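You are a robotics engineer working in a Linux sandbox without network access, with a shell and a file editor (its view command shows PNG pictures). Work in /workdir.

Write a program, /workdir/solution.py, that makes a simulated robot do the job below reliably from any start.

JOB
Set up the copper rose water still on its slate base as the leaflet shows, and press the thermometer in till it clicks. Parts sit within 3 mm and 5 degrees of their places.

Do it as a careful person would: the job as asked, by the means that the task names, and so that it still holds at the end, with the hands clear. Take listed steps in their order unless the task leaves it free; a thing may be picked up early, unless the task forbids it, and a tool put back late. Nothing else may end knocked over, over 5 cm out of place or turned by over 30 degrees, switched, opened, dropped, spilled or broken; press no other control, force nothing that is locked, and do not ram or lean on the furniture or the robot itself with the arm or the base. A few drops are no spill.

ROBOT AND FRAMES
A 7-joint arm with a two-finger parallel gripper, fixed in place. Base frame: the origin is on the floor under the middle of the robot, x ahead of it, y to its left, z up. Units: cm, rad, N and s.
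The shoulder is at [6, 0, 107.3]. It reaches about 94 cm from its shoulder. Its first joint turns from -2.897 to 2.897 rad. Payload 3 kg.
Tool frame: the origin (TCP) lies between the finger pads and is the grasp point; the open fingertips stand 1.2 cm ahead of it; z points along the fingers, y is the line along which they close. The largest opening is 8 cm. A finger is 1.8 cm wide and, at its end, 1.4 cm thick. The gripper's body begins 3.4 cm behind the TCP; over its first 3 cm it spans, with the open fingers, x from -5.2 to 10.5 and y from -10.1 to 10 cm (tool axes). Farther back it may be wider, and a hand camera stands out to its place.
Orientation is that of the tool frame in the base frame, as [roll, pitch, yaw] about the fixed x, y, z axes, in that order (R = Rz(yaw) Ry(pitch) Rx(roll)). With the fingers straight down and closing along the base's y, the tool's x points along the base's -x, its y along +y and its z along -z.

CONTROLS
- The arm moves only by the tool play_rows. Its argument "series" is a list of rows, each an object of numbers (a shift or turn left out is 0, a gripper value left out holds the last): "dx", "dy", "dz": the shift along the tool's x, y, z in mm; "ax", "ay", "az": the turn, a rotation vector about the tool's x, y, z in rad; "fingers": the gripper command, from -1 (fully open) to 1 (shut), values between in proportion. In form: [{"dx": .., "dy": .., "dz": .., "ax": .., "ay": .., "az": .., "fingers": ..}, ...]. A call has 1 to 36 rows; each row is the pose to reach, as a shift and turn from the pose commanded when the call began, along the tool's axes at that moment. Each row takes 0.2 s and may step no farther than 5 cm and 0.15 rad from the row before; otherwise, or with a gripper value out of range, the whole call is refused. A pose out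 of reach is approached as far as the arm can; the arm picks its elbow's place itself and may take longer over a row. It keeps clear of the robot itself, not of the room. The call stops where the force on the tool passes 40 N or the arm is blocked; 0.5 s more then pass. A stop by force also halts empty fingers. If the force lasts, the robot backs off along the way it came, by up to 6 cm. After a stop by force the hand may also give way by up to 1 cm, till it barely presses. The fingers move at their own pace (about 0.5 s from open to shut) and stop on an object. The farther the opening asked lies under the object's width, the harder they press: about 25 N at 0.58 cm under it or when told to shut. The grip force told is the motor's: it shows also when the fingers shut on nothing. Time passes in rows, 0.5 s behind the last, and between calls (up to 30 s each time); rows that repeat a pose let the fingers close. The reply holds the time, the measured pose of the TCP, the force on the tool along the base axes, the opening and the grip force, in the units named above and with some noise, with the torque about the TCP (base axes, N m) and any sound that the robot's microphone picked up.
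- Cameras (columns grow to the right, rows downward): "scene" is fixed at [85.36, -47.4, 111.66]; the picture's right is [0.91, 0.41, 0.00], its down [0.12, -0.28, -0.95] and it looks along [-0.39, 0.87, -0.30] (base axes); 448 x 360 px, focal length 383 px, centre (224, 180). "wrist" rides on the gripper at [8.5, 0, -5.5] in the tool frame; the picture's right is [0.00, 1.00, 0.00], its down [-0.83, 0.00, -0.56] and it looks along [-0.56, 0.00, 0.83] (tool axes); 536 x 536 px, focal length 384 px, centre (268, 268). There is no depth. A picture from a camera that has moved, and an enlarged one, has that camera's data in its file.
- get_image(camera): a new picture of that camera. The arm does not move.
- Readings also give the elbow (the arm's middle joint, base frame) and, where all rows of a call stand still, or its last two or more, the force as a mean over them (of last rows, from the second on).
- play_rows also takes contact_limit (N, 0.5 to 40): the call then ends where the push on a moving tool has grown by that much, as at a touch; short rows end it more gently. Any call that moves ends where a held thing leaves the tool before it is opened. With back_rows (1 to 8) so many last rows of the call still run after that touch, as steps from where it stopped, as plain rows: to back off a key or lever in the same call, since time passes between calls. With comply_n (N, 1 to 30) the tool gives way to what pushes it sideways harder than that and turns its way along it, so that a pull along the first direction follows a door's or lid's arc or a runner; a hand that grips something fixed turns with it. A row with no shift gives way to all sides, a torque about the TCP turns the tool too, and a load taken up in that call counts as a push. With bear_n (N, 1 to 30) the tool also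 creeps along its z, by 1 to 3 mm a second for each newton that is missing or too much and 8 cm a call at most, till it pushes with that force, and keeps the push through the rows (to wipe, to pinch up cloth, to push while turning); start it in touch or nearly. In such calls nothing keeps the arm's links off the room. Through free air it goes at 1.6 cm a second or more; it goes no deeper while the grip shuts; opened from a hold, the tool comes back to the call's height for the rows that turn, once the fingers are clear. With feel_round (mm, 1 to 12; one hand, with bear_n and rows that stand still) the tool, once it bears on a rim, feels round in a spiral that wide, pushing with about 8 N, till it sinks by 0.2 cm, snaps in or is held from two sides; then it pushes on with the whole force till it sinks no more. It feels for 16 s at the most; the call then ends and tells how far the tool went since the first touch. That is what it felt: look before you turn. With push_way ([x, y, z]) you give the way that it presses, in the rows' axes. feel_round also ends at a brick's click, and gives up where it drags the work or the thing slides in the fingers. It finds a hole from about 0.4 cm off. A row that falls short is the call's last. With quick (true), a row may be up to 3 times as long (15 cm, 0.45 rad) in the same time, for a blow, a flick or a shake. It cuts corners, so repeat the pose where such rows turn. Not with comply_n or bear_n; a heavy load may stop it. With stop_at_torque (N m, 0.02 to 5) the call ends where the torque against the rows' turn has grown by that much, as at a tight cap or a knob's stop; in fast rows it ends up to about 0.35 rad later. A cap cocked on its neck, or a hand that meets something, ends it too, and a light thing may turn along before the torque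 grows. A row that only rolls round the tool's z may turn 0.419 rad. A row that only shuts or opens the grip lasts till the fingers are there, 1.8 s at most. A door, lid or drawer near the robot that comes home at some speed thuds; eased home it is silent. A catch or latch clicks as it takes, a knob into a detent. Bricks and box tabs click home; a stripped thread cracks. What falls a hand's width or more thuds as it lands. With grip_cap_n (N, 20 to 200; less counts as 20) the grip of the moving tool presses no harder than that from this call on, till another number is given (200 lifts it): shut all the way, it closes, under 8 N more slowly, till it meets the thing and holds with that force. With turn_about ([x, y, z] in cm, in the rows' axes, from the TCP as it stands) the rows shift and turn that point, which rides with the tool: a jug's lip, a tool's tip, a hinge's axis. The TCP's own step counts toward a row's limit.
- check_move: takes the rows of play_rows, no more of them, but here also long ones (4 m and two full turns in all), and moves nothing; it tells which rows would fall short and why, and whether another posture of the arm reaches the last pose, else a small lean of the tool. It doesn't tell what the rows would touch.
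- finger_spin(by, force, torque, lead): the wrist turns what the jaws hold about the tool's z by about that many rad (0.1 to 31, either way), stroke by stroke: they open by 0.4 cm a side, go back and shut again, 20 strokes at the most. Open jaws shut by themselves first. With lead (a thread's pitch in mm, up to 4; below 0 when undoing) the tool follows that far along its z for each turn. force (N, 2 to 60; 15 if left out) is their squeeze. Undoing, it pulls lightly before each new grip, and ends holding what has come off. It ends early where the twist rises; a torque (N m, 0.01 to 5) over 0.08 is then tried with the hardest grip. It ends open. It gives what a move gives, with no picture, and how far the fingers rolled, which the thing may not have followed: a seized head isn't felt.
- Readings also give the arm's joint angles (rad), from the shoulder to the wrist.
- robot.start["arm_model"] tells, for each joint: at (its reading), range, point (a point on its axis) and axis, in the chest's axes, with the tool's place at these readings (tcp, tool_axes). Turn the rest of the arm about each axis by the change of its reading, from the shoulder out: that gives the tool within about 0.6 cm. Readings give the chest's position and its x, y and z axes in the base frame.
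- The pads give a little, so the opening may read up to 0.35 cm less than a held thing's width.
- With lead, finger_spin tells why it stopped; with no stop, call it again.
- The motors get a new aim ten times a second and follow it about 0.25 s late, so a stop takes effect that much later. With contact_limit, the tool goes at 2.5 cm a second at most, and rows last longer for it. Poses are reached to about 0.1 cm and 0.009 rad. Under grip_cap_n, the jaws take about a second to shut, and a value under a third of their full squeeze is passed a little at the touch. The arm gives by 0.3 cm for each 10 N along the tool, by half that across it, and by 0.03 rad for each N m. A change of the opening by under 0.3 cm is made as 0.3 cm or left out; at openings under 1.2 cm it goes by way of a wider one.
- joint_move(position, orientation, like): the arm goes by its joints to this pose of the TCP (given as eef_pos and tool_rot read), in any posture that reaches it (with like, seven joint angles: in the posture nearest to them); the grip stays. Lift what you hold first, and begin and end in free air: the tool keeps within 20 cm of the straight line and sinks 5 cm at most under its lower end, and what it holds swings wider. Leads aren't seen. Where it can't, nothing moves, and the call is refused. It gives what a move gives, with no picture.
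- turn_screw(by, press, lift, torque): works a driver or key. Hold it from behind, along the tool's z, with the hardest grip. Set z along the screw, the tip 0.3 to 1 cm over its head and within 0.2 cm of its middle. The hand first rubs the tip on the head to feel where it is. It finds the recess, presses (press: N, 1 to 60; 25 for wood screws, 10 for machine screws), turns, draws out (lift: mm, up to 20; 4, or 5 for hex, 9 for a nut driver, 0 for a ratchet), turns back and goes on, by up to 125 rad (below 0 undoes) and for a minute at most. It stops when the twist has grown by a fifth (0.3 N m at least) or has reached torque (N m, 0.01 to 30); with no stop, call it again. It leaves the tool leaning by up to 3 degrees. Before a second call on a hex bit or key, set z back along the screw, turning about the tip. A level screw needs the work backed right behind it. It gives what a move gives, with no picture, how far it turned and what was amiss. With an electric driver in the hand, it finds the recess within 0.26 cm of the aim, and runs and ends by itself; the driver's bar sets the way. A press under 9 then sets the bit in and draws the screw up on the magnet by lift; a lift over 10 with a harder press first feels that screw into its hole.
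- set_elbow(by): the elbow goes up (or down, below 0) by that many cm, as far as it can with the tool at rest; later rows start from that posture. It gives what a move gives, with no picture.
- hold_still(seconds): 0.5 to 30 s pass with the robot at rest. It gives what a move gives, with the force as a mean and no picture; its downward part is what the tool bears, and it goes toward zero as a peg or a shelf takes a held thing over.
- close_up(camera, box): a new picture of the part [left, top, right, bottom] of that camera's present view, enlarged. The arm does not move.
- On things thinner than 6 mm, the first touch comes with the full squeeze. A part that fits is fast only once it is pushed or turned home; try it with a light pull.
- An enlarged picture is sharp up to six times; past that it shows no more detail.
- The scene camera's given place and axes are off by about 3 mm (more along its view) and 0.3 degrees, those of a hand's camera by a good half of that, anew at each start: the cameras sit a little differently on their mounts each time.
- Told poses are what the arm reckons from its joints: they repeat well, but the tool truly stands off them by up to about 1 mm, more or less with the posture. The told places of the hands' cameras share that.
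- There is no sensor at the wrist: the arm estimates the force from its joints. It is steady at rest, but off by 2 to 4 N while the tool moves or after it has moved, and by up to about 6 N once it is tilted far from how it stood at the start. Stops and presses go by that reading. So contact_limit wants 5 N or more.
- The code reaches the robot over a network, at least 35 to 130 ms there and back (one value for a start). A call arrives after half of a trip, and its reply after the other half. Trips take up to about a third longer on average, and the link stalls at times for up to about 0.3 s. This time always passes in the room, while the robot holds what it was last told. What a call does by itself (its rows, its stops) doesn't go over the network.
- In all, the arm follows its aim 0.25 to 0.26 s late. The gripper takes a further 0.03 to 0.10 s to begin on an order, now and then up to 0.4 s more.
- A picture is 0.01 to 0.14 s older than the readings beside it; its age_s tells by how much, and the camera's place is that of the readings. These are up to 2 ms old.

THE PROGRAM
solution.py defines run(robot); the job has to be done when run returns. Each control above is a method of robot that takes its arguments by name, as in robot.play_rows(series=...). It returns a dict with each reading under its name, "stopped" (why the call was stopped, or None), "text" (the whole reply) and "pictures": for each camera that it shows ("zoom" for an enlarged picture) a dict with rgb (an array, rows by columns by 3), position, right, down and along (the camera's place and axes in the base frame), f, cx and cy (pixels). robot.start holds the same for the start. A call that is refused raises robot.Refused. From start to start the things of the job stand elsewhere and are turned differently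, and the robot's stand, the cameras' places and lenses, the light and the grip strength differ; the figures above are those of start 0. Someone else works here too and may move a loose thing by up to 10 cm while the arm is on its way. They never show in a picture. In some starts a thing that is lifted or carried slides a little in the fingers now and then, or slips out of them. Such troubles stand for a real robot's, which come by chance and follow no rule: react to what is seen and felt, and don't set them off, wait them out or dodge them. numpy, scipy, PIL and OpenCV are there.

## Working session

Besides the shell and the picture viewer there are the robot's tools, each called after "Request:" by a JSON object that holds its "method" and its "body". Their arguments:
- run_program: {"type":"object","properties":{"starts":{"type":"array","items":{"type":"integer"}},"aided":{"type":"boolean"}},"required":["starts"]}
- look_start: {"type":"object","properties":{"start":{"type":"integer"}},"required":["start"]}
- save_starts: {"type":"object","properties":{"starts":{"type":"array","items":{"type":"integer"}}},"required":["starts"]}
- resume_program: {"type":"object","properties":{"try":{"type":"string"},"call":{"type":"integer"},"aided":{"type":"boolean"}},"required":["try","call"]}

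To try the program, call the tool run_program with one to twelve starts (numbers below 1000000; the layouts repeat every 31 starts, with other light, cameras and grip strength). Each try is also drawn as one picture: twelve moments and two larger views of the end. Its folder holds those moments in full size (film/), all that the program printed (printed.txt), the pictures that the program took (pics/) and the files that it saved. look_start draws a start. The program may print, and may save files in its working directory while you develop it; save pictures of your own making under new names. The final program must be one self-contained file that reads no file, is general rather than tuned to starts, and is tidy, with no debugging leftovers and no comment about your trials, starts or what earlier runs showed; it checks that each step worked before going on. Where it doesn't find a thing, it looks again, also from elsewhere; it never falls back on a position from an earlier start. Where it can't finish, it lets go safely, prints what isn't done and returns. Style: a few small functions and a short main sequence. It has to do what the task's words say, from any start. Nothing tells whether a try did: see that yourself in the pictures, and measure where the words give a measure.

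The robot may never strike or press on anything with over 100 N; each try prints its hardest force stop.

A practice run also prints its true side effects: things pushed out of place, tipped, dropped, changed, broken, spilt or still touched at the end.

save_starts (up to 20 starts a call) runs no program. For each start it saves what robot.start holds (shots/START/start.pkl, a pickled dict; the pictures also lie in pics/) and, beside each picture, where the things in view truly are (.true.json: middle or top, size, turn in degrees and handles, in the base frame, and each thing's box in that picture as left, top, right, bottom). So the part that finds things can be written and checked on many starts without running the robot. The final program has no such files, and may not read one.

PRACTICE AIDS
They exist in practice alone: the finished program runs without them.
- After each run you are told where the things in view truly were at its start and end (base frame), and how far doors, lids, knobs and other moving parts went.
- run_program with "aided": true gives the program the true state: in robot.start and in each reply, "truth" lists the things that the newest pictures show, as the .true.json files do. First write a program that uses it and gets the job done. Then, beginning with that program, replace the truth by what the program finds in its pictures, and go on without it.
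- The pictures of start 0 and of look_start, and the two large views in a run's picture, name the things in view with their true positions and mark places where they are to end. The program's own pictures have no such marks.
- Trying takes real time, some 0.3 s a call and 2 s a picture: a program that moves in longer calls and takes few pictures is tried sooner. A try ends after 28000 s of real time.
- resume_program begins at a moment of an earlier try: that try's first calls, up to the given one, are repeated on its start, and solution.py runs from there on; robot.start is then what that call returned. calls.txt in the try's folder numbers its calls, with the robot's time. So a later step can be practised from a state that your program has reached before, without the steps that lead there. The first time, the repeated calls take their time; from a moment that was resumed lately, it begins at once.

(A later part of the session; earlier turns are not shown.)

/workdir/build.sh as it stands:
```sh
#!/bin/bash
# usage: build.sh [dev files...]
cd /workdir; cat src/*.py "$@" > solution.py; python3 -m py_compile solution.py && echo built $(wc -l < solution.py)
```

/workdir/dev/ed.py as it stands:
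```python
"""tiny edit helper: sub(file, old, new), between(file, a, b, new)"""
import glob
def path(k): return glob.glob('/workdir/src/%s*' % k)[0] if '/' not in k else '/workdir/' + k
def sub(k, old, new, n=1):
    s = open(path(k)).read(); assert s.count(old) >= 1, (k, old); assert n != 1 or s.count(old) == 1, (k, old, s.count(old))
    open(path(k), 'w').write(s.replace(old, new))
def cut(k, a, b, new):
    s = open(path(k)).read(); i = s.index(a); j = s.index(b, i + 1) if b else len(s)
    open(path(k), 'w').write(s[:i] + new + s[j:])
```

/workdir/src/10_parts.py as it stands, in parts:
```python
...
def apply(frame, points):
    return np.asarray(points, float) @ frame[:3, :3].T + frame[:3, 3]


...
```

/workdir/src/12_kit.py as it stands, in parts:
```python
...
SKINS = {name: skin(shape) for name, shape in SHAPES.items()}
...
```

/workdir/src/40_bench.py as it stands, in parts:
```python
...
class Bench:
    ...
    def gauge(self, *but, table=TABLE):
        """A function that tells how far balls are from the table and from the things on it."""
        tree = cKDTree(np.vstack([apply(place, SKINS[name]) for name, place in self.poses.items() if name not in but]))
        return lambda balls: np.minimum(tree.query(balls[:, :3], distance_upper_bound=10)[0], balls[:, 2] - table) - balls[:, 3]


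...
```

```bash
cd /workdir && cat src/20_vision.py
```

```text
# ----------------------------------------------------------------------------------------- seeing


class Picture:
    """A picture of the hand camera, with the tool's pose and opening at that moment."""

    def __init__(self, data, tool, opening, mount):
        self.told = np.eye(4)
        self.told[:3] = np.column_stack([data[k] for k in ("right", "down", "along", "position")])
        self.camera = self.told @ mount
        self.tool, self.opening = tool, opening
        self.focal, self.centre = data["f"], np.array([data["cx"], data["cy"]]) - 0.5
        self.rgb = cv2.GaussianBlur(np.float32(data["rgb"]), (0, 0), 0.8)
        self.maps = {}

    def pixels(self, points):
        local = (points - self.camera[:3, 3]) @ self.camera[:3, :3]
        return self.centre + self.focal * local[..., :2] / np.maximum(local[..., 2:], 1.0)

    def covers(self, pixels, border=4):
        return np.all((pixels > border) & (pixels < np.array(self.rgb.shape[1::-1]) - border), -1)

    def scale(self, point):
        """Pixels per cm at this point."""
        return self.focal / max((point - self.camera[:3, 3]) @ self.camera[:3, 2], 1.0)

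    def edges(self, blur=0):
        """Per pixel, the edge's doubled direction as a vector, of length near 1 on a clear edge."""
        if not self.maps:
            gx, gy = (cv2.Sobel(self.rgb, -1, *d, scale=1 / 8) for d in ((1, 0), (0, 1)))
            xx, yy, xy = (gx * gx).sum(2), (gy * gy).sum(2), (gx * gy).sum(2)
            floor = (0.6 + 0.012 * self.rgb.mean(2)) ** 2 + 0.4 * cv2.GaussianBlur(xx + yy, (0, 0), 2.5)
            self.maps[0] = np.dstack([xx - yy, 2 * xy]) / (xx + yy + floor)[..., None]
        if blur not in self.maps:
            self.maps[blur] = cv2.GaussianBlur(self.maps[0], (0, 0), blur)
        return self.maps[blur]

    def forget(self, points):
        """Takes the edges at these points out of the picture."""
        self.maps = {0: self.edges() * self.clear_of(points, 5)[..., None]}

    def clear_of(self, points, width):
        """A mask of the pixels outside squares of this width round the points."""
        clear, pixels = np.ones(self.rgb.shape[:2], np.float32), self.pixels(points)
        clear[tuple(np.int32(pixels[self.covers(pixels, 1)] + 0.5).T[::-1])] = 0
        return cv2.erode(clear, np.ones((int(width) | 1,) * 2))


def sample(image, pixels):
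    return cv2.remap(image, np.float32(pixels), None, cv2.INTER_LINEAR)


def lathe_edges(body, eye):
    """Points, tangents and outward normals of a lathe's creases and silhouette, as seen from eye."""
    eye = apply(inv(body.frame), eye)
    r, z = body.profile.T
    slope = unit(np.diff(body.profile, axis=0))
    nr, nz = slope[:, 1], -slope[:, 0]
    away, towards = np.hypot(*eye[:2]) + 1e-9, np.arctan2(eye[1], eye[0])
    lead = nz * (eye[2] - z[:-1]) - nr * r[:-1]
    rows = []
    for k in np.flatnonzero((r > 0) & (body.drawn == "all")):
        angle = np.linspace(0, 2 * np.pi, int(16 + 10 * r[k]), endpoint=False) + k
        before, after = max(k - 1, 0), min(k, len(slope) - 1)
        if before != after and slope[before] @ slope[after] > 0.79:
            facing = [nr[j] * away * np.cos(angle - towards) + lead[j] > 0 for j in (before, after)]
            angle = angle[facing[0] != facing[1]]
        normal = unit(np.array([nr[before] + nr[after], nz[before] + nz[after]]))
        rows += [(a, r[k], z[k], 0, 1, 0, *normal) for a in angle]
    for k in np.flatnonzero(np.abs(lead) < np.abs(nr) * away):
        spread = np.arccos(-lead[k] / (nr[k] * away))
        count = int(np.hypot(r[k + 1] - r[k], z[k + 1] - z[k]) / 0.3)
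        for share in (np.arange(count) + 0.5) / max(count, 1):
            place = body.profile[k] + share * (body.profile[k + 1] - body.profile[k])
            rows += [(towards + s * spread, *place, slope[k, 0], 0, slope[k, 1], nr[k], nz[k]) for s in (-1, 1)]
    angle, r, z, out, around, up, nr, nz = np.reshape(rows, (-1, 8)).T
    c, s = np.cos(angle), np.sin(angle)
    turn = body.frame[:3, :3].T
    return (apply(body.frame, np.c_[r * c, r * s, z]), np.c_[out * c - around * s, out * s + around * c, up] @ turn,
            np.c_[nr * c, nr * s, nz] @ turn)


def behind_lathe(body, points, eye):
    """Which of the points this lathe hides from eye."""
    points, eye = apply(inv(body.frame), points), apply(inv(body.frame), eye)
    ray = eye - points
    rise = np.where(np.abs(ray[:, 2:]) < 1e-4, 1e-4, ray[:, 2:])
    (r, z), (dr, dz) = body.profile[:-1].T, np.diff(body.profile, axis=0).T
    first, more = (z - points[:, 2:]) / rise, dz / rise
    x, y = points[:, :1] + first * ray[:, :1], points[:, 1:2] + first * ray[:, 1:2]
    dx, dy = more * ray[:, :1], more * ray[:, 1:2]
    a, b, c = dx * dx + dy * dy - dr * dr + 1e-12, x * dx + y * dy - r * dr, x * x + y * y - r * r
    square = b * b - a * c
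    share = (np.multiply.outer([-1, 1], np.sqrt(np.abs(square))) - b) / a
    way = first + share * more
    return ((square > 0) & (share >= 0) & (share <= 1) & (way > 0) & (way < 1)).any((0, 2))


FINGER_BOXES = np.array([[[-1.0, 0.0, -0.7], [1.0, 1.5, 1.3]], [[-1.1, 0.7, -1.5], [1.1, 2.1, -0.5]],
                         [[-1.2, 1.1, -3.5], [1.2, 2.8, -1.3]]])


def behind_fingers(picture, points):
    """Which of the points (base frame) the fingers hide."""
    points, eye = apply(inv(picture.tool), points), apply(inv(picture.tool), picture.camera[:3, 3])
    hidden = np.zeros(len(points), bool)
    for side in ([1, 1, 1], [1, -1, 1]):
        for box in (FINGER_BOXES + [0, picture.opening / 2 - 0.05, 0]) * side:
            way = (box[:, None] - points) / (eye - points + 1e-9)
            hidden |= np.maximum(way.min(0).max(1), 0) < way.max(0).min(1)
    return hidden


def in_view(picture, points):
    return picture.covers(picture.pixels(points)) & ~behind_fingers(picture, points)


def outline(picture, shape, frame, others=(), cropped=True):
    """The edge points (own frame) of a shape at this pose that the picture shows, and their normals there.

    others are (shape, pose) pairs that may stand in the way.
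    """
    eye = apply(inv(frame), picture.camera[:3, 3])
    points, tangents, normals = map(np.vstack, zip(*[lathe_edges(b, eye) for b in shape if b.drawn]))
    lifted = apply(frame, points + 0.03 * normals)
    shown = in_view(picture, lifted) | (not cropped)
    for bodies, place in ((shape, frame), *others):
        local, eye = apply(inv(place), lifted), apply(inv(place), picture.camera[:3, 3])
        for body in bodies:
            shown[shown] = ~behind_lathe(body, local[shown], eye)
    points, tangents = points[shown], tangents[shown]
    along = unit(picture.pixels(apply(frame, points + 0.01 * tangents)) - picture.pixels(apply(frame, points)))
    return points, along[:, ::-1] * [1, -1]


def share_shown(pictures, shape, frame, others):
    return np.mean([len(outline(picture, shape, frame, others)[0]) / len(outline(picture, shape, frame, cropped=False)[0])
                    for picture in pictures])


def agreement(picture, frame, points, normals, steps, blur=0):
    """For each nudge of the pose, how well the outline lies on the picture's edges (-1 to 1)."""
    if not len(points):
        return np.zeros(len(steps))
    turned = points @ Rotation.from_rotvec(steps[:, 3:]).as_matrix().transpose(0, 2, 1) if steps[:, 3:].any() else points
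    found = sample(picture.edges(blur), picture.pixels(apply(frame, turned + steps[:, None, :3])))
    nx, ny = normals.T
    return (found[..., 0] @ (nx * nx - ny * ny) + found[..., 1] @ (2 * nx * ny)) / len(points)


def misfit(picture, frame, points, normals, reach):
    """For each outline point: the way to the nearest edge (px), its weight, and its change per cm of shift."""
    places = apply(frame, points)
    pixels = picture.pixels(places)
    offsets = np.arange(-2 * reach - 2, 2 * reach + 2.1) / 2
    strip = sample(picture.rgb, pixels[:, None] + offsets[:, None] * normals[:, None])
    strength = np.linalg.norm(strip[:, 2:] - strip[:, :-2], axis=2)
    left, middle, right = strength[:, :-2], strength[:, 1:-1], strength[:, 2:]
    merit = ((middle > left) & (middle >= right)) * np.sqrt(middle) * np.exp(-(offsets[2:-2] / reach) ** 2)
    best = np.arange(len(points)), merit.argmax(1)
    left, middle, right = left[best], middle[best], right[best]
    way = offsets[2:-2][best[1]] + 0.25 * (left - right) / np.minimum(left + right - 2 * middle, -1e-6)
    floor = 1.2 + 0.02 * strip.mean((1, 2))
    weight = (merit[best] > 0) * middle ** 4 / (middle ** 4 + floor ** 4)
    change = np.stack([((picture.pixels(places + 0.01 * e) - pixels) * normals).sum(1) / 0.01 for e in np.eye(3)], 1)
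    return np.clip(way, -reach, reach), weight / (1 + (3 * way / reach) ** 2), change


def leverage(frame, places, change):
    """The change of each misfit with a nudge of frame that carries these places (base frame) along."""
    return np.c_[change @ frame[:3, :3], np.cross(places - frame[:3, 3], change) @ frame[:3, :3]]


def refine(pictures, shape, frame, spread, others=()):
    """The pose that fits best near frame, and its score. spread is the play of each of the six nudges."""
    total = np.zeros(6)
    for reach in (4, 3, 2, 2):
        normal, pull = np.eye(6), -total
        outlines = [outline(picture, shape, frame, others) for picture in pictures]
        for picture, (points, normals) in zip(pictures, outlines):
            if len(points):
                way, weight, change = misfit(picture, frame, points, normals, reach)
                rows = leverage(frame, apply(frame, points), change) * spread
                normal, pull = normal + 0.3 * (rows.T * weight) @ rows, pull + 0.3 * (rows.T * weight) @ way
        step = np.linalg.solve(normal, pull)
        frame, total = nudged(frame, step * spread), total + step
    counts = [len(points) for points, _ in outlines]
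    scores = [agreement(picture, frame, *edges, np.zeros((1, 6)))[0] for picture, edges in zip(pictures, outlines)]
    return frame, np.dot(scores, counts) / max(sum(counts), 30)


def fit(pictures, shape, frame, spread, others=(), starts=3):
    """Searches within +-spread (six nudges) of frame. Returns the best pose and its score."""
    spread, random = np.array(spread, float), np.random.default_rng(0)
    outlines = [outline(picture, shape, frame, others) for picture in pictures]
    outlines = [(p[::len(p) // 200 + 1], n[::len(p) // 200 + 1]) for p, n in outlines]
    scale = max(picture.scale(frame[:3, 3]) for picture in pictures)
    size = max(np.linalg.norm(apply(b.frame, np.insert(b.profile, 1, 0, 1)), axis=1).max() for b in shape)
    pixels = scale * np.array([1, 1, 1, size, size, size])
    steps, width = random.uniform(-1, 1, (3000, 6)) * spread, spread
    for _ in range(4):
        cell = np.prod(np.maximum(2 * width * pixels / 3, 1)) / 3000
        grain = 3 * max(cell, 1) ** (1 / max(np.sum(width * pixels > 1.5), 1))
        blur = 0 if grain < 3.5 else int(grain / 2 + 0.5)
        scores = sum(len(p) * agreement(picture, frame, p, n, steps, blur) for picture, (p, n) in zip(pictures, outlines))
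        leaders = []
        while len(leaders) < (starts if blur == 0 else 12) and scores.max() > -np.inf:
            leaders.append(steps[scores.argmax()])
            scores[np.abs((steps - leaders[-1]) * pixels).max(1) < grain] = -np.inf
        if blur == 0:
            break
        width = np.minimum(spread, 1.2 * grain / pixels)
        steps = np.clip(np.repeat(leaders, 400, 0) + random.uniform(-1, 1, (400 * len(leaders), 6)) * width, -spread, spread)
    return best_of(refine(pictures, shape, nudged(frame, step), spread, others) for step in leaders[:starts])


def search(pictures, shape, frames, shifts, spread=(.3, .3, .03, .01, .01, .05), room=None, others=(), blur=1.3):
    """The best fit (pose, score) of a shape among these shifts of any of the frames.

    room tells for points how far they are from where the shape's middle can't be.
    """
    middle, peaks = middle_of(shape), []
    for frame in frames:
        kept = shifts[room(apply(frame, middle) + shifts) > 0.8] if room else shifts
        steps, total, count = np.c_[kept @ frame[:3, :3], 0 * kept], np.zeros(len(kept)), np.zeros(len(kept))
        for picture in pictures:
            seen = in_view(picture, apply(frame, middle) + kept)
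            if seen.any():
                points, normals = outline(picture, shape, frame, cropped=False)
                chosen = np.random.default_rng(0).permutation(len(points))[:70]
                total[seen] += agreement(picture, frame, points[chosen], normals[chosen], steps[seen], blur)
                count += seen
        if count.any():
            merit = total / (count + 0.5)
            peaks.append((merit.max(), nudged(frame, steps[merit.argmax()])))
    peaks = sorted(peaks, key=lambda peak: -peak[0])[:8 + len(peaks) // 100]
    return best_of(refine(pictures, shape, frame, np.array(spread), others) for _, frame in peaks)


def level(reach, rises=(0,)):
    """Shifts to search: sideways by up to reach, at each of the rises."""
    return grid(*[np.linspace(-reach, reach, int(reach / 0.18) + 2)] * 2, rises)


def best_of(results):
    return max(results, key=lambda result: result[1], default=(None, 0))


def calibrate(pictures, shape, frame):
    """Pictures of one upright shape from several sides tell its pose and how the camera sits on its mount."""
    spread, normal, pull = np.array([1, 1, .02, 0, 0, .05, .2, .2, .2, .004, .004, .004]), np.eye(12), np.zeros(12)
    for picture in pictures:
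        seen, _ = fit([picture], shape, frame, [.7, .7, .5, .005, .005, .015], starts=6)
        points, normals = outline(picture, shape, seen)
        way, weight, change = misfit(picture, seen, points, normals, 2)
        places = apply(frame, points)
        way += ((picture.pixels(apply(seen, points)) - picture.pixels(places)) * normals).sum(1)
        rows = np.c_[leverage(frame, places, change), -leverage(picture.camera, places, change)] * spread
        normal, pull = normal + 0.1 * (rows.T * weight) @ rows, pull + 0.1 * (rows.T * weight) @ way
    step = np.linalg.solve(normal, pull) * spread
    return nudged(frame, step[:6]), nudged(np.eye(4), step[6:])
```

```bash
cd /workdir && cat src/30_arm.py src/60_plan.py; cat dev/e7.py dev/_drop.py dev/log.py
```

```text
# ---------------------------------------------------------------------------------------- the arm

SHOULDER = np.array([6.0, 0.0, 107.3])
UPPER_ARM, FOREARM, FOREARM_KINK, WRIST_BACK, WRIST_ASIDE = 32.66, 39.28, 0.212, 20.7, 8.8
CAMERA = pose((8.5, 0, -5.5), (0, -0.5978, 0)) @ pose(turn=(0, 0, np.pi / 2))
UP = np.array([0.0, 0.0, 1.0])


def tool_pose(at, heading, tilt=0.0):
    """Fingers down, the camera looking along heading; tilt swings the fingertips that way."""
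    return pose(at, (0, 0, heading)) @ pose(turn=(0, np.pi - tilt, 0))


def bearing(point):
    return np.arctan2(point[1] - SHOULDER[1], point[0] - SHOULDER[0])


def polar(tool):
    """The tool's bearing, distance and height, its roll against that bearing, and the turn left over."""
    heading, side = np.arctan2(-tool[0, 1], tool[1, 1]), bearing(tool[:3, 3])
    roll = (heading - side + 2.36) % (2 * np.pi) - 2.36
    rest = turn_of(inv(tool_pose((0, 0, 0), heading)) @ tool)
    return np.r_[side, np.hypot(*(tool[:2, 3] - SHOULDER[:2])), tool[2, 3], roll, rest]


def from_polar(numbers):
    side, distance, height, roll = numbers[:4]
    at = (SHOULDER[0] + distance * np.cos(side), SHOULDER[1] + distance * np.sin(side), height)
    return tool_pose(at, side + roll) @ pose(turn=numbers[4:])


def between(start, end, stride=3.5, turn=0.12):
    """Poses from start to end that swing round the shoulder and roll the way the wrist allows."""
    a, b = polar(start), polar(end)
    gap = np.abs(b - a)
    length = np.linalg.norm([gap[0] * max(a[1], b[1]), gap[1], gap[2]])
    angle = np.hypot(b[0] + b[3] - a[0] - a[3], np.linalg.norm(gap[4:]))
    count = int(max(length / stride, angle / turn)) + 1
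    return [from_polar(a + (b - a) * k / count) for k in range(1, count + 1)]


def arm_balls(tool):
    """Balls (x, y, z, radius) round the wrist and forearm with the elbow up; None if out of reach."""
    ahead = tool[:3, 2]
    flange = tool[:3, 3] - WRIST_BACK * ahead
    last_joint = np.linspace(-3.4, 1.8, 131)[:, None]
    axle = np.cos(last_joint) * tool[:3, 1] + np.sin(last_joint) * tool[:3, 0]
    outward = np.sin(last_joint) * tool[:3, 1] - np.cos(last_joint) * tool[:3, 0]
    wrist = flange - WRIST_ASIDE * outward
    span, line = np.linalg.norm(wrist - SHOULDER, axis=1, keepdims=True), unit(wrist - SHOULDER)
    under = unit(line * line[:, 2:] - UP)
    dip = FOREARM_KINK + np.arccos(np.clip((FOREARM ** 2 + span ** 2 - UPPER_ARM ** 2) / (2 * FOREARM * span), -1, 1))
    forearm = np.cos(dip) * line + np.sin(dip) * under
    skew, twist = np.abs((axle * forearm).sum(1)), (axle * np.cross(line, under)).sum(1)
    k = np.argmin(skew - 0.1 * twist)
    bend = np.arctan2(forearm[k] @ outward[k], forearm[k] @ ahead)
    if not (22 < span[k] < 71.6 and bend > -0.35 and skew[k] < 0.04 and twist[k] > 0.3):
        return None
    wrist, axle, forearm = wrist[k], axle[k], forearm[k]
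    centres = [flange + 7 * ahead, flange, wrist, wrist + 7.5 * axle, wrist - 10 * forearm + 8 * axle,
               wrist - 20 * forearm + 4 * axle, wrist - 29 * forearm]
    return np.c_[centres, [5.5, 5.5, 5.5, 5.5, 4.5, 6, 6.5]]


HAND_BALLS = np.vstack([grid([-1.2, 0, 1.2], np.linspace(-9.2, 9.2, 15), [-4.4], [1.4]),
                        grid([-1.6, 1.6], np.linspace(-9.0, 9.0, 9), [-7, -10, -12], [1.9]),
                        grid([-4.2], [-0.8, 0.8], [-5.2, -7.2], [1.5]),
                        [[9.1, 0, -6.6, 2.5], [6.5, 0, -8, 1.2], [4.5, 0, -9, 1.2]]])
FINGER_BALLS = np.vstack([grid([-0.55, 0, 0.55], [0.35, 1.05], [0.85, 0.3, -0.3], [0.4]),
                          grid([-0.6, 0, 0.6], [1.35], [-1.2], [0.55]),
                          grid([-0.55, 0.55], [1.9], [-2.0, -2.9], [0.8])])


def hand_balls(opening):
    finger = FINGER_BALLS + [0, opening / 2, 0, 0]
    return np.vstack([HAND_BALLS, finger, finger * [1, -1, 1, 1]])


def carried(frame, balls):
    return np.c_[apply(frame, balls[:, :3]), balls[:, 3]]


class Trouble(Exception):
    """A step did not work out."""


class Hand:
    """The robot's moves and pictures, in terms of poses."""

    def __init__(self, robot):
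        self.robot, self.mount = robot, np.eye(4)
        self.held, self.grip = None, None       # the part in the fingers, and how it is held
        self.clicked = set()                    # the parts that were heard to click home
        self.note(robot.start)

    def note(self, reply, sent=None):
        """Takes in the readings. Rows count from the arm's aim, which lies near the pose sent if that was reached."""
        self.tool = self.aim = pose(reply["eef_pos"], Rotation.from_euler("xyz", reply["tool_rot"]).as_rotvec())
        self.opening, self.reply = reply["grip_width"], reply
        if any(sound in reply.get("text", "").partition("heard:")[2] for sound in ("snap", "click")):
            self.clicked.add(self.held)
        if sent is not None and not reply["stopped"] and "out of reach" not in reply["text"]:
            lag = inv(self.tool) @ sent
            if np.abs(lag[:3, 3]).max() < 0.2 and np.abs(turn_of(lag)).max() < 0.02:
                self.aim = self.tool @ pose(0.7 * lag[:3, 3], 0.7 * turn_of(lag))

    def empty(self):
        return self.opening < 0.08 or "left the tool" in self.reply["text"]

    def follow(self, poses, opening=None, **options):
        """Goes through the poses. Returns whether nothing stopped it."""
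        while poses:
            steps = list(takewhile(lambda step: np.linalg.norm(turn_of(step)) < 2.6, inv(self.aim) @ np.array(poses[:36])))
            rows = [dict(zip(("dx", "dy", "dz", "ax", "ay", "az"), map(float, [*(10 * s[:3, 3]), *turn_of(s)]))) for s in steps]
            if opening is not None:
                rows = [dict(row, fingers=float(np.clip(1 - opening / 4, -1, 1))) for row in rows]
            self.note(self.robot.play_rows(series=rows, **options), poses[len(rows) - 1])
            if self.held and self.empty():
                raise Trouble("it slipped out of the fingers")
            if self.reply["stopped"] or "out of reach" in self.reply["text"]:
                return not self.reply["stopped"]
            poses = poses[len(rows):]
        return True

    def go(self, goal, stride=3.5, **options):
        return self.follow(between(self.aim, goal, stride) + [goal], **options)

    def set_jaws(self, opening, **options):
        self.follow([self.aim], opening, **options)

    def raise_elbow(self):
        """On long ways the elbow sinks to one side, where it might meet things."""
        if abs(self.reply["joint angles"][2]) > 0.4:
            self.note(self.robot.set_elbow(by=30))

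    def look(self, around=None):
        """A picture at rest, enlarged to the points around if they are given."""
        if around is None:
            data = self.robot.get_image(camera="wrist")["pictures"]["wrist"]
        else:
            lens = self.robot.start["pictures"]["wrist"]
            local, size = apply(inv(self.tool @ CAMERA), around), lens["rgb"].shape[0]
            pixels = np.clip(lens["f"] * local[:, :2] / np.maximum(local[:, 2:], 1) + size / 2, 0, size)
            width = int(np.clip(np.ptp(pixels, axis=0).max(), size / 3, size))
            corner = np.clip((pixels.min(0) + pixels.max(0) - width) / 2, 0, size - width).astype(int).tolist()
            box = corner + [corner[0] + width, corner[1] + width]
            data = self.robot.close_up(camera="wrist", box=box)["pictures"]["zoom"]
        return Picture(data, self.tool, self.opening, self.mount)


# -------------------------------------------------------------------------------- choosing a grip

HEADINGS = 24
SURFACES = {name: cKDTree(SKINS[name]) for name in KIT}

Grip = namedtuple("Grip", "part hold")      # the part's pose in the tool's frame, and where it is held


def seat_of(bench, name):
    """Where a part belongs: between its place in the leaflet and where the part under it was seen."""
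    part = KIT[name]
    seat = bench.poses["slate"] @ pose((-TOWER if name in LEFT else TOWER, 0, 0))
    if name == "pipe":
        left, right = bench.poses["helmet"][:3, 3], bench.poses["coil"][:3, 3]
        return pose((*(left + right)[:2] / 2, right[2] + part.rise), (0, 0, np.arctan2(*(right - left)[1::-1])))
    if name == "thermometer":
        return raised(bench.poses["pipe"], part.rise)
    if part.on != "slate":
        under = bench.poses[part.on][:3, 3]
        seat[:3, 3] = under + (seat[:3, 3] - under) * [0.4, 0.4, 0] + [0, 0, part.rise]
    return seat


def seats_of(bench, name):
    """The turns of a part's seat that are all alike."""
    seat = seat_of(bench, name)
    return turned(seat, TURNS.get(name, HEADINGS), seat[:3, 3])


def spare_seats(bench, name, lean):
    """Poses on a clear spot within easy reach, with the part tipped up from how it lies till it leans so much."""
    spots = apply(bench.poses["slate"], grid(np.arange(-50, 51, 2), np.arange(-20, 21, 2), [TABLE - SLATE_TOP]))
    stretch = np.abs(np.linalg.norm((spots - SHOULDER)[:, :2], axis=1) - 54)
    spot = spots[np.argmax(free_room(bench, name)(spots, 12) - 0.5 * np.maximum(stretch - 12, 0))]
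    frame = bench.poses[name]
    tipped = pose(turn=unit(np.cross(frame[:3, 2], UP)) * (lean_of(frame) - lean)) @ frame
    return turned(resting(name, tipped, spot), HEADINGS, spot)


def jaws(hold):
    return hold.width + hold.slack


def grips_at(frame, hold, tilt, side, shift):
    """The grips all round a part, with the hand tilted from its axis and the pads shifted out and up.

    One of them has the jaws level if the part lies, or the hand in line with the arm if it stands.
    """
    x, y, _ = (UP if abs(frame[2, 2]) < 0.95 else frame[:3, 3] - SHOULDER) @ frame[:3, :3]
    tool = tool_pose((-shift[0] * np.sign(tilt), side * hold.wall, hold.height + shift[1]), 0, tilt) @ pose((0, 0, -0.3))
    return [Grip(inv(pose(turn=(0, 0, np.arctan2(y, x))) @ tool), hold) for tool in turned(tool, HEADINGS, np.zeros(3))]


def backed(frame, grip, distance):
    """The tool's pose with the open fingers this far off a part at frame."""
    way = unit(0.1 * UP - np.sign(grip.part[2, 2]) * frame[:3, 2]) if grip.hold.wall else UP
    return pose(distance * way) @ frame @ inv(grip.part)


def awkwardness(name, frame, grip, gaps):
    """How hard it is to bring the hand to this grip on a part at frame; infinite if it can't be done."""
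    tool, hand, cost = frame @ inv(grip.part), hand_balls(jaws(grip.hold)), 0.0
    if tool[2, 2] > -0.35:
        return np.inf
    for distance in (0, 1.5, 3.5, 6, 9):
        balls = robot_balls(backed(frame, grip, distance), hand)
        if balls is None:
            return np.inf
        room = gaps(balls) / np.minimum(1.5 * balls[:, 3], 3)
        own = SURFACES[name].query(apply(inv(frame), balls[:, :3]), distance_upper_bound=3)[0] - balls[:, 3]
        if min(room.min(), own.min()) < 0.1:
            return np.inf
        cost += np.sum(np.maximum(1 - room, 0) ** 2 * np.minimum(balls[:, 3], 3))
    return cost + 0.1 * (polar(tool)[3] - 0.3) ** 2 + 3 * (1 + tool[2, 2])


def best_seat(name, seats, grip, gaps):
    """The cost of the seat that best suits a part held in this grip, and that seat."""
    return min(((awkwardness(name, seat, grip, gaps), seat) for seat in seats), key=lambda pair: pair[0])


def choose_grip(bench, name, seats, holds, *ignored):
    """The grip that can best both pick the part and bring it to one of the seats, or None."""
    frame, gaps, least, best = bench.poses[name], bench.gauge(name, *ignored), np.inf, None
    alike = name not in TURNS and lean_of(seats[0]) < 0.01      # every heading suits the seats equally well
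    ways = [(6 * tilt ** 2 + 3 * sum(shift), hold, tilt, side, shift)
            for hold in holds for tilt in np.radians(np.arange(-170, 171, 10)) for side in ((1, -1) if hold.wall else (0,))
            for shift in ((0, 0), (0, 0.35), (0.45, 0), (0.45, 0.35), (0.8, 0.35))[:5 if tilt else 1]]
    for penalty, *way in sorted(ways, key=lambda way: way[0]):
        if least < penalty + 3:
            break
        picks = sorted(((penalty + awkwardness(name, frame, grip, gaps), grip) for grip in grips_at(frame, *way)), key=lambda pair: pair[0])
        for cost, grip in picks[:1 if alike else None]:
            if cost < least and (cost := cost + best_seat(name, seats, grip, gaps)[0]) < least:
                least, best = cost, grip
    return best


import traceback, sys
T0 = time.time(); NOTE = []; G = globals()
def say(*a): NOTE.append(' '.join(map(str, a)))
def wrap(f):
    old = G[f.__name__[2:]]; G[f.__name__[2:]] = lambda *a, **k: f(old, *a, **k)
def tr(hand, name):
    x = [x for x in hand.robot.truth or [] if x['name'] == LONG[name]]
    return x[0] if x else None
def centre(name, F):
    P = SKINS[name]; return apply(F, (P.min(0) + P.max(0)) / 2 * [0, 0, 1] + 0)
def err(hand, name, F):
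    x = tr(hand, name)
    if x and name == 'tripod' and x['tilt'] < 5: x = dict(x, centre=true_pose(x)[:3, 3] + [0, 0, 6.15])
    return 'lean %.1f' % np.degrees(lean_of(F)) if x is None else 'e%s t%s/%.1f' % ((centre(name, F) - x['centre']).round(2), x['tilt'], np.degrees(lean_of(F)))
HAND = []
@wrap
def w_see(f, hand, bench, name, frame, spread):
    hand.robot.tag = 'see ' + name; F, s = f(hand, bench, name, frame, spread); hand.robot.log[-1].update(guess=frame, fit=F, poses=dict(bench.poses), done=list(bench.done), mount=hand.mount); hand.robot.tag = ''
    say(' see#%d %.2f d%s' % (len(hand.robot.log), s, (F - frame)[:3, 3].round(2)), err(hand, name, F)); return F, s
@wrap
def w_check_grip(f, hand):
    hand.robot.tag = 'grip ' + hand.held; g = hand.grip.part
    try: f(hand)
    finally:
        hand.robot.log[-1].update(guess=hand.tool @ g, fit=hand.tool @ hand.grip.part, hold=tuple(hand.grip.hold), mount=hand.mount); hand.robot.tag = ''
        d = hand.grip.part @ inv(g)
        say(' grip#%d w%.2f d%s%s' % (len(hand.robot.log), hand.opening, d[:3, 3].round(2), turn_of(d).round(2)), err(hand, hand.held, hand.tool @ hand.grip.part))
@wrap
def w_lower(f, hand, seat, depth):
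    f(hand, seat, depth); say(' lower#%d h%.2f' % (len(hand.robot.log), above(hand, seat)), 'touch' if hand.reply['stopped'] else '')
@wrap
def w_choose_grip(f, bench, name, seats, holds, *ig):
    t = time.time(); g = f(bench, name, seats, holds, *ig)
    say(' plan lean %.0f->%.0f' % (np.degrees(lean_of(bench.poses[name])), np.degrees(lean_of(seats[0]))), 'none' if g is None else 'tilt %.0f hold %.1f pick %.1f seat %.1f' % (180 - np.degrees(lean_of(g.part)), g.hold.height,
        awkwardness(name, bench.poses[name], g, bench.gauge(name)), best_seat(name, seats, g, bench.gauge(name))[0]), '%.0fs' % (time.time() - t)); return g
@wrap
def w_fit_part(f, hand, bench, name):
    HAND[:] = [hand]; say(name, '#%d' % len(hand.robot.log), 't%.0f/%.0f' % (hand.reply['clock'], time.time() - T0)); hand.robot.log[-1].update(poses=dict(bench.poses), done=list(bench.done), mount=hand.mount); f(hand, bench, name)
@wrap
def w_free_hand(f, hand, bench):
    say(' TROUBLE#%d' % len(hand.robot.log), sys.exc_info()[1]); f(hand, bench)
@wrap
def w_survey(f, hand, bench):
    HAND[:] = [hand]; m = bench.missing()
    if m: say(' SURVEY#%d' % len(hand.robot.log), m if len(m) < 16 else '')
    f(hand, bench)
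@wrap
def w_find_tumbled(f, pictures, bench, name, spot):
    t = time.time(); F, s = f(pictures, bench, name, spot); hand = HAND[0]
    hand.robot.log[-1].setdefault('hunts', []).append(dict(name=name, spot=spot, fit=F, score=s, poses=dict(bench.poses), mount=hand.mount))
    say(' HUNT#%d' % len(hand.robot.log), name, spot.round(1), '%.2f' % s, '' if F is None else err(hand, name, F), '%.0fs' % (time.time() - t)); return F, s
@wrap
def w_review(f, hand, bench):
    d = list(bench.done); f(hand, bench)
    if d != bench.done: say(' UNDONE', set(d) - set(bench.done))
@wrap
def w_press_in(f, hand, bench):
    n = len(hand.robot.log); seat = pose(seat_of(bench, hand.held)[:3, 3], (0, 0, yaw_of(hand.tool @ hand.grip.part))); goal = seat @ inv(hand.grip.part)
    try: f(hand, bench)
    finally: say(' press', *['%s%s F%.0f%s;' % ({k[0]: v for k, v in e['kw'].items() if k in ('bear_n', 'feel_round')} or '', (e['state']['eef_pos'] - goal[:3, 3]).round(2), e['state']['ft_force'][2], ' SNAP' * ('heard' in e['text'])) for e in hand.robot.log[n + 2:]])
def traced(robot, body):
    robot = robot if isinstance(robot, Tap) else Tap(robot)
    try: body(robot)
    except BaseException: say(traceback.format_exc()); print(traceback.format_exc()[-600:])
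    robot.save(); open('note.txt', 'w').write('\n'.join(NOTE) + '\n'); print('calls', len(robot.log), 'time %.0f' % (time.time() - T0))
_run = run
def run(robot): traced(robot, _run)
DROPS = {(49.24, 5.77, 106.34): ['burner', 'ring', 'sieve', 'basket'], (44.1, 19.41, 99.85): ['wick', 'boiler', 'column', 'helmet'], (18.74, -49.73, 101.97): ['bottle', 'funnel', 'lid', 'thermometer'], (38.05, 41.09, 99.23): ['tripod', 'pot', 'coil', 'pipe'], (40.81, 38.4, 99.65): ['sieve', 'helmet', 'bottle', 'pipe'], (15.28, 46.33, 99.4): ['wick', 'basket', 'coil', 'thermometer']}

@wrap
def w_carry(f, hand, bench, seats, depth):
    k = min(DROPS, key=lambda k: np.abs(np.subtract(k, hand.robot.start['eef_pos'])).max())
    if np.abs(np.subtract(k, hand.robot.start['eef_pos'])).max() > 0.3 or hand.held not in DROPS[k]: return f(hand, bench, seats, depth)
    DROPS[k].remove(hand.held)
    seat = best_seat(hand.held, seats, hand.grip, bench.gauge(hand.held))[1]
    balls = np.vstack([hand_balls(hand.opening), np.insert(apply(hand.grip.part, SKINS[hand.held][::13]), 3, 0.3, 1)])
    way = route(hand.aim, raised(seat, depth + 2.5) @ inv(hand.grip.part), balls, bench.gauge(hand.held))
    n = max(int(len(way) * np.random.uniform(.25, .75)), 2)
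    steps = inv(hand.aim) @ np.array(way[:n][:36])
    rows = [dict(zip(("dx", "dy", "dz", "ax", "ay", "az"), map(float, [*(10 * s[:3, 3]), *turn_of(s)]))) for s in steps]
    rows[-1]['fingers'] = rows[-2]['fingers'] = -1.0
    hand.note(hand.robot.play_rows(series=rows)); hand.note(hand.robot.play_rows(series=[dict(fingers=1.0)] * 8))
    say(' DROP from', (hand.tool @ hand.grip.part)[:3, 3].round(1))
    raise Trouble('dropped on purpose')
import pickle, time, json
np.set_printoptions(precision=2, suppress=True, linewidth=200)
LONG = dict(zip(['burner','wick','ring','boiler','sieve','column','basket','helmet','bottle','funnel','tripod','pot','coil','lid','pipe','thermometer'],
 ['spirit burner','wick holder','stove ring','copper boiler','sieve plate','copper column','petal basket','copper helmet','rose water bottle','steel funnel','tripod','cooler pot','cooling coil','cooler lid','swan neck pipe','dial thermometer']))
def true_pose(x):
    c = np.array([*x['centre'][:2], x['foot_top_z'][0]]); a = np.radians(x['yaw'])
    F = pose(c, (0, 0, a))
    if x['name'] == 'tripod': F = F @ pose((0, -0.47, 0))
    return F
class Tap:
    """dev only: records every call"""
    def __init__(s, robot):
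        s._r = robot; s.start = robot.start; s.Refused = robot.Refused; s.log = []; s.tag = ''; s.last = robot.start; s.truth = robot.start.get('truth')
    def __getattr__(s, name):
        f = getattr(s._r, name)
        def call(**kw):
            r = f(**kw)
            if 'eef_pos' in r: s.last = r
            if r.get('truth'): s.truth = r['truth']
            e = dict(n=len(s.log) + 1, name=name, tag=s.tag, kw={k: v for k, v in kw.items() if k != 'series'}, rows=len(kw.get('series', [])), truth=r.get('truth') if r['pictures'] else None,
                     state={k: v for k, v in s.last.items() if k not in ('pictures', 'truth', 'text', 'arm_model')}, text=r['text'])
            for p in r['pictures'].values(): e['pic'] = {k: v for k, v in p.items() if k != 'rgb'}
            s.log.append(e)
            return r
        return call
    def save(s): pickle.dump(s.log, open('log.pkl', 'wb'))
```

```bash
cd /workdir && python3 - <<'E'
import sys; sys.path.insert(0,'dev')
from ed import *
sub('40', """        tree = cKDTree(np.vstack([apply(place, SKINS[name]) for name, place in self.poses.items() if name not in but]))
""", """        skins = [apply(place, SKINS[name]) for name, place in self.poses.items() if name not in but]
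        tree = cKDTree(np.vstack(skins + [np.zeros((1, 3))]))
""")
E
./build.sh dev/log.py dev/e7.py dev/_drop.py; ls runs | tail -12; df -h /workdir | tail -1
```

```text
built 1336
018_start30
018_start5
018_start8
019_start25
020_start0
020_start1
020_start10
020_start2
020_start25
020_start26
020_start6
020_start7
/dev/vda        252G  3.1G   79G   4% /
```

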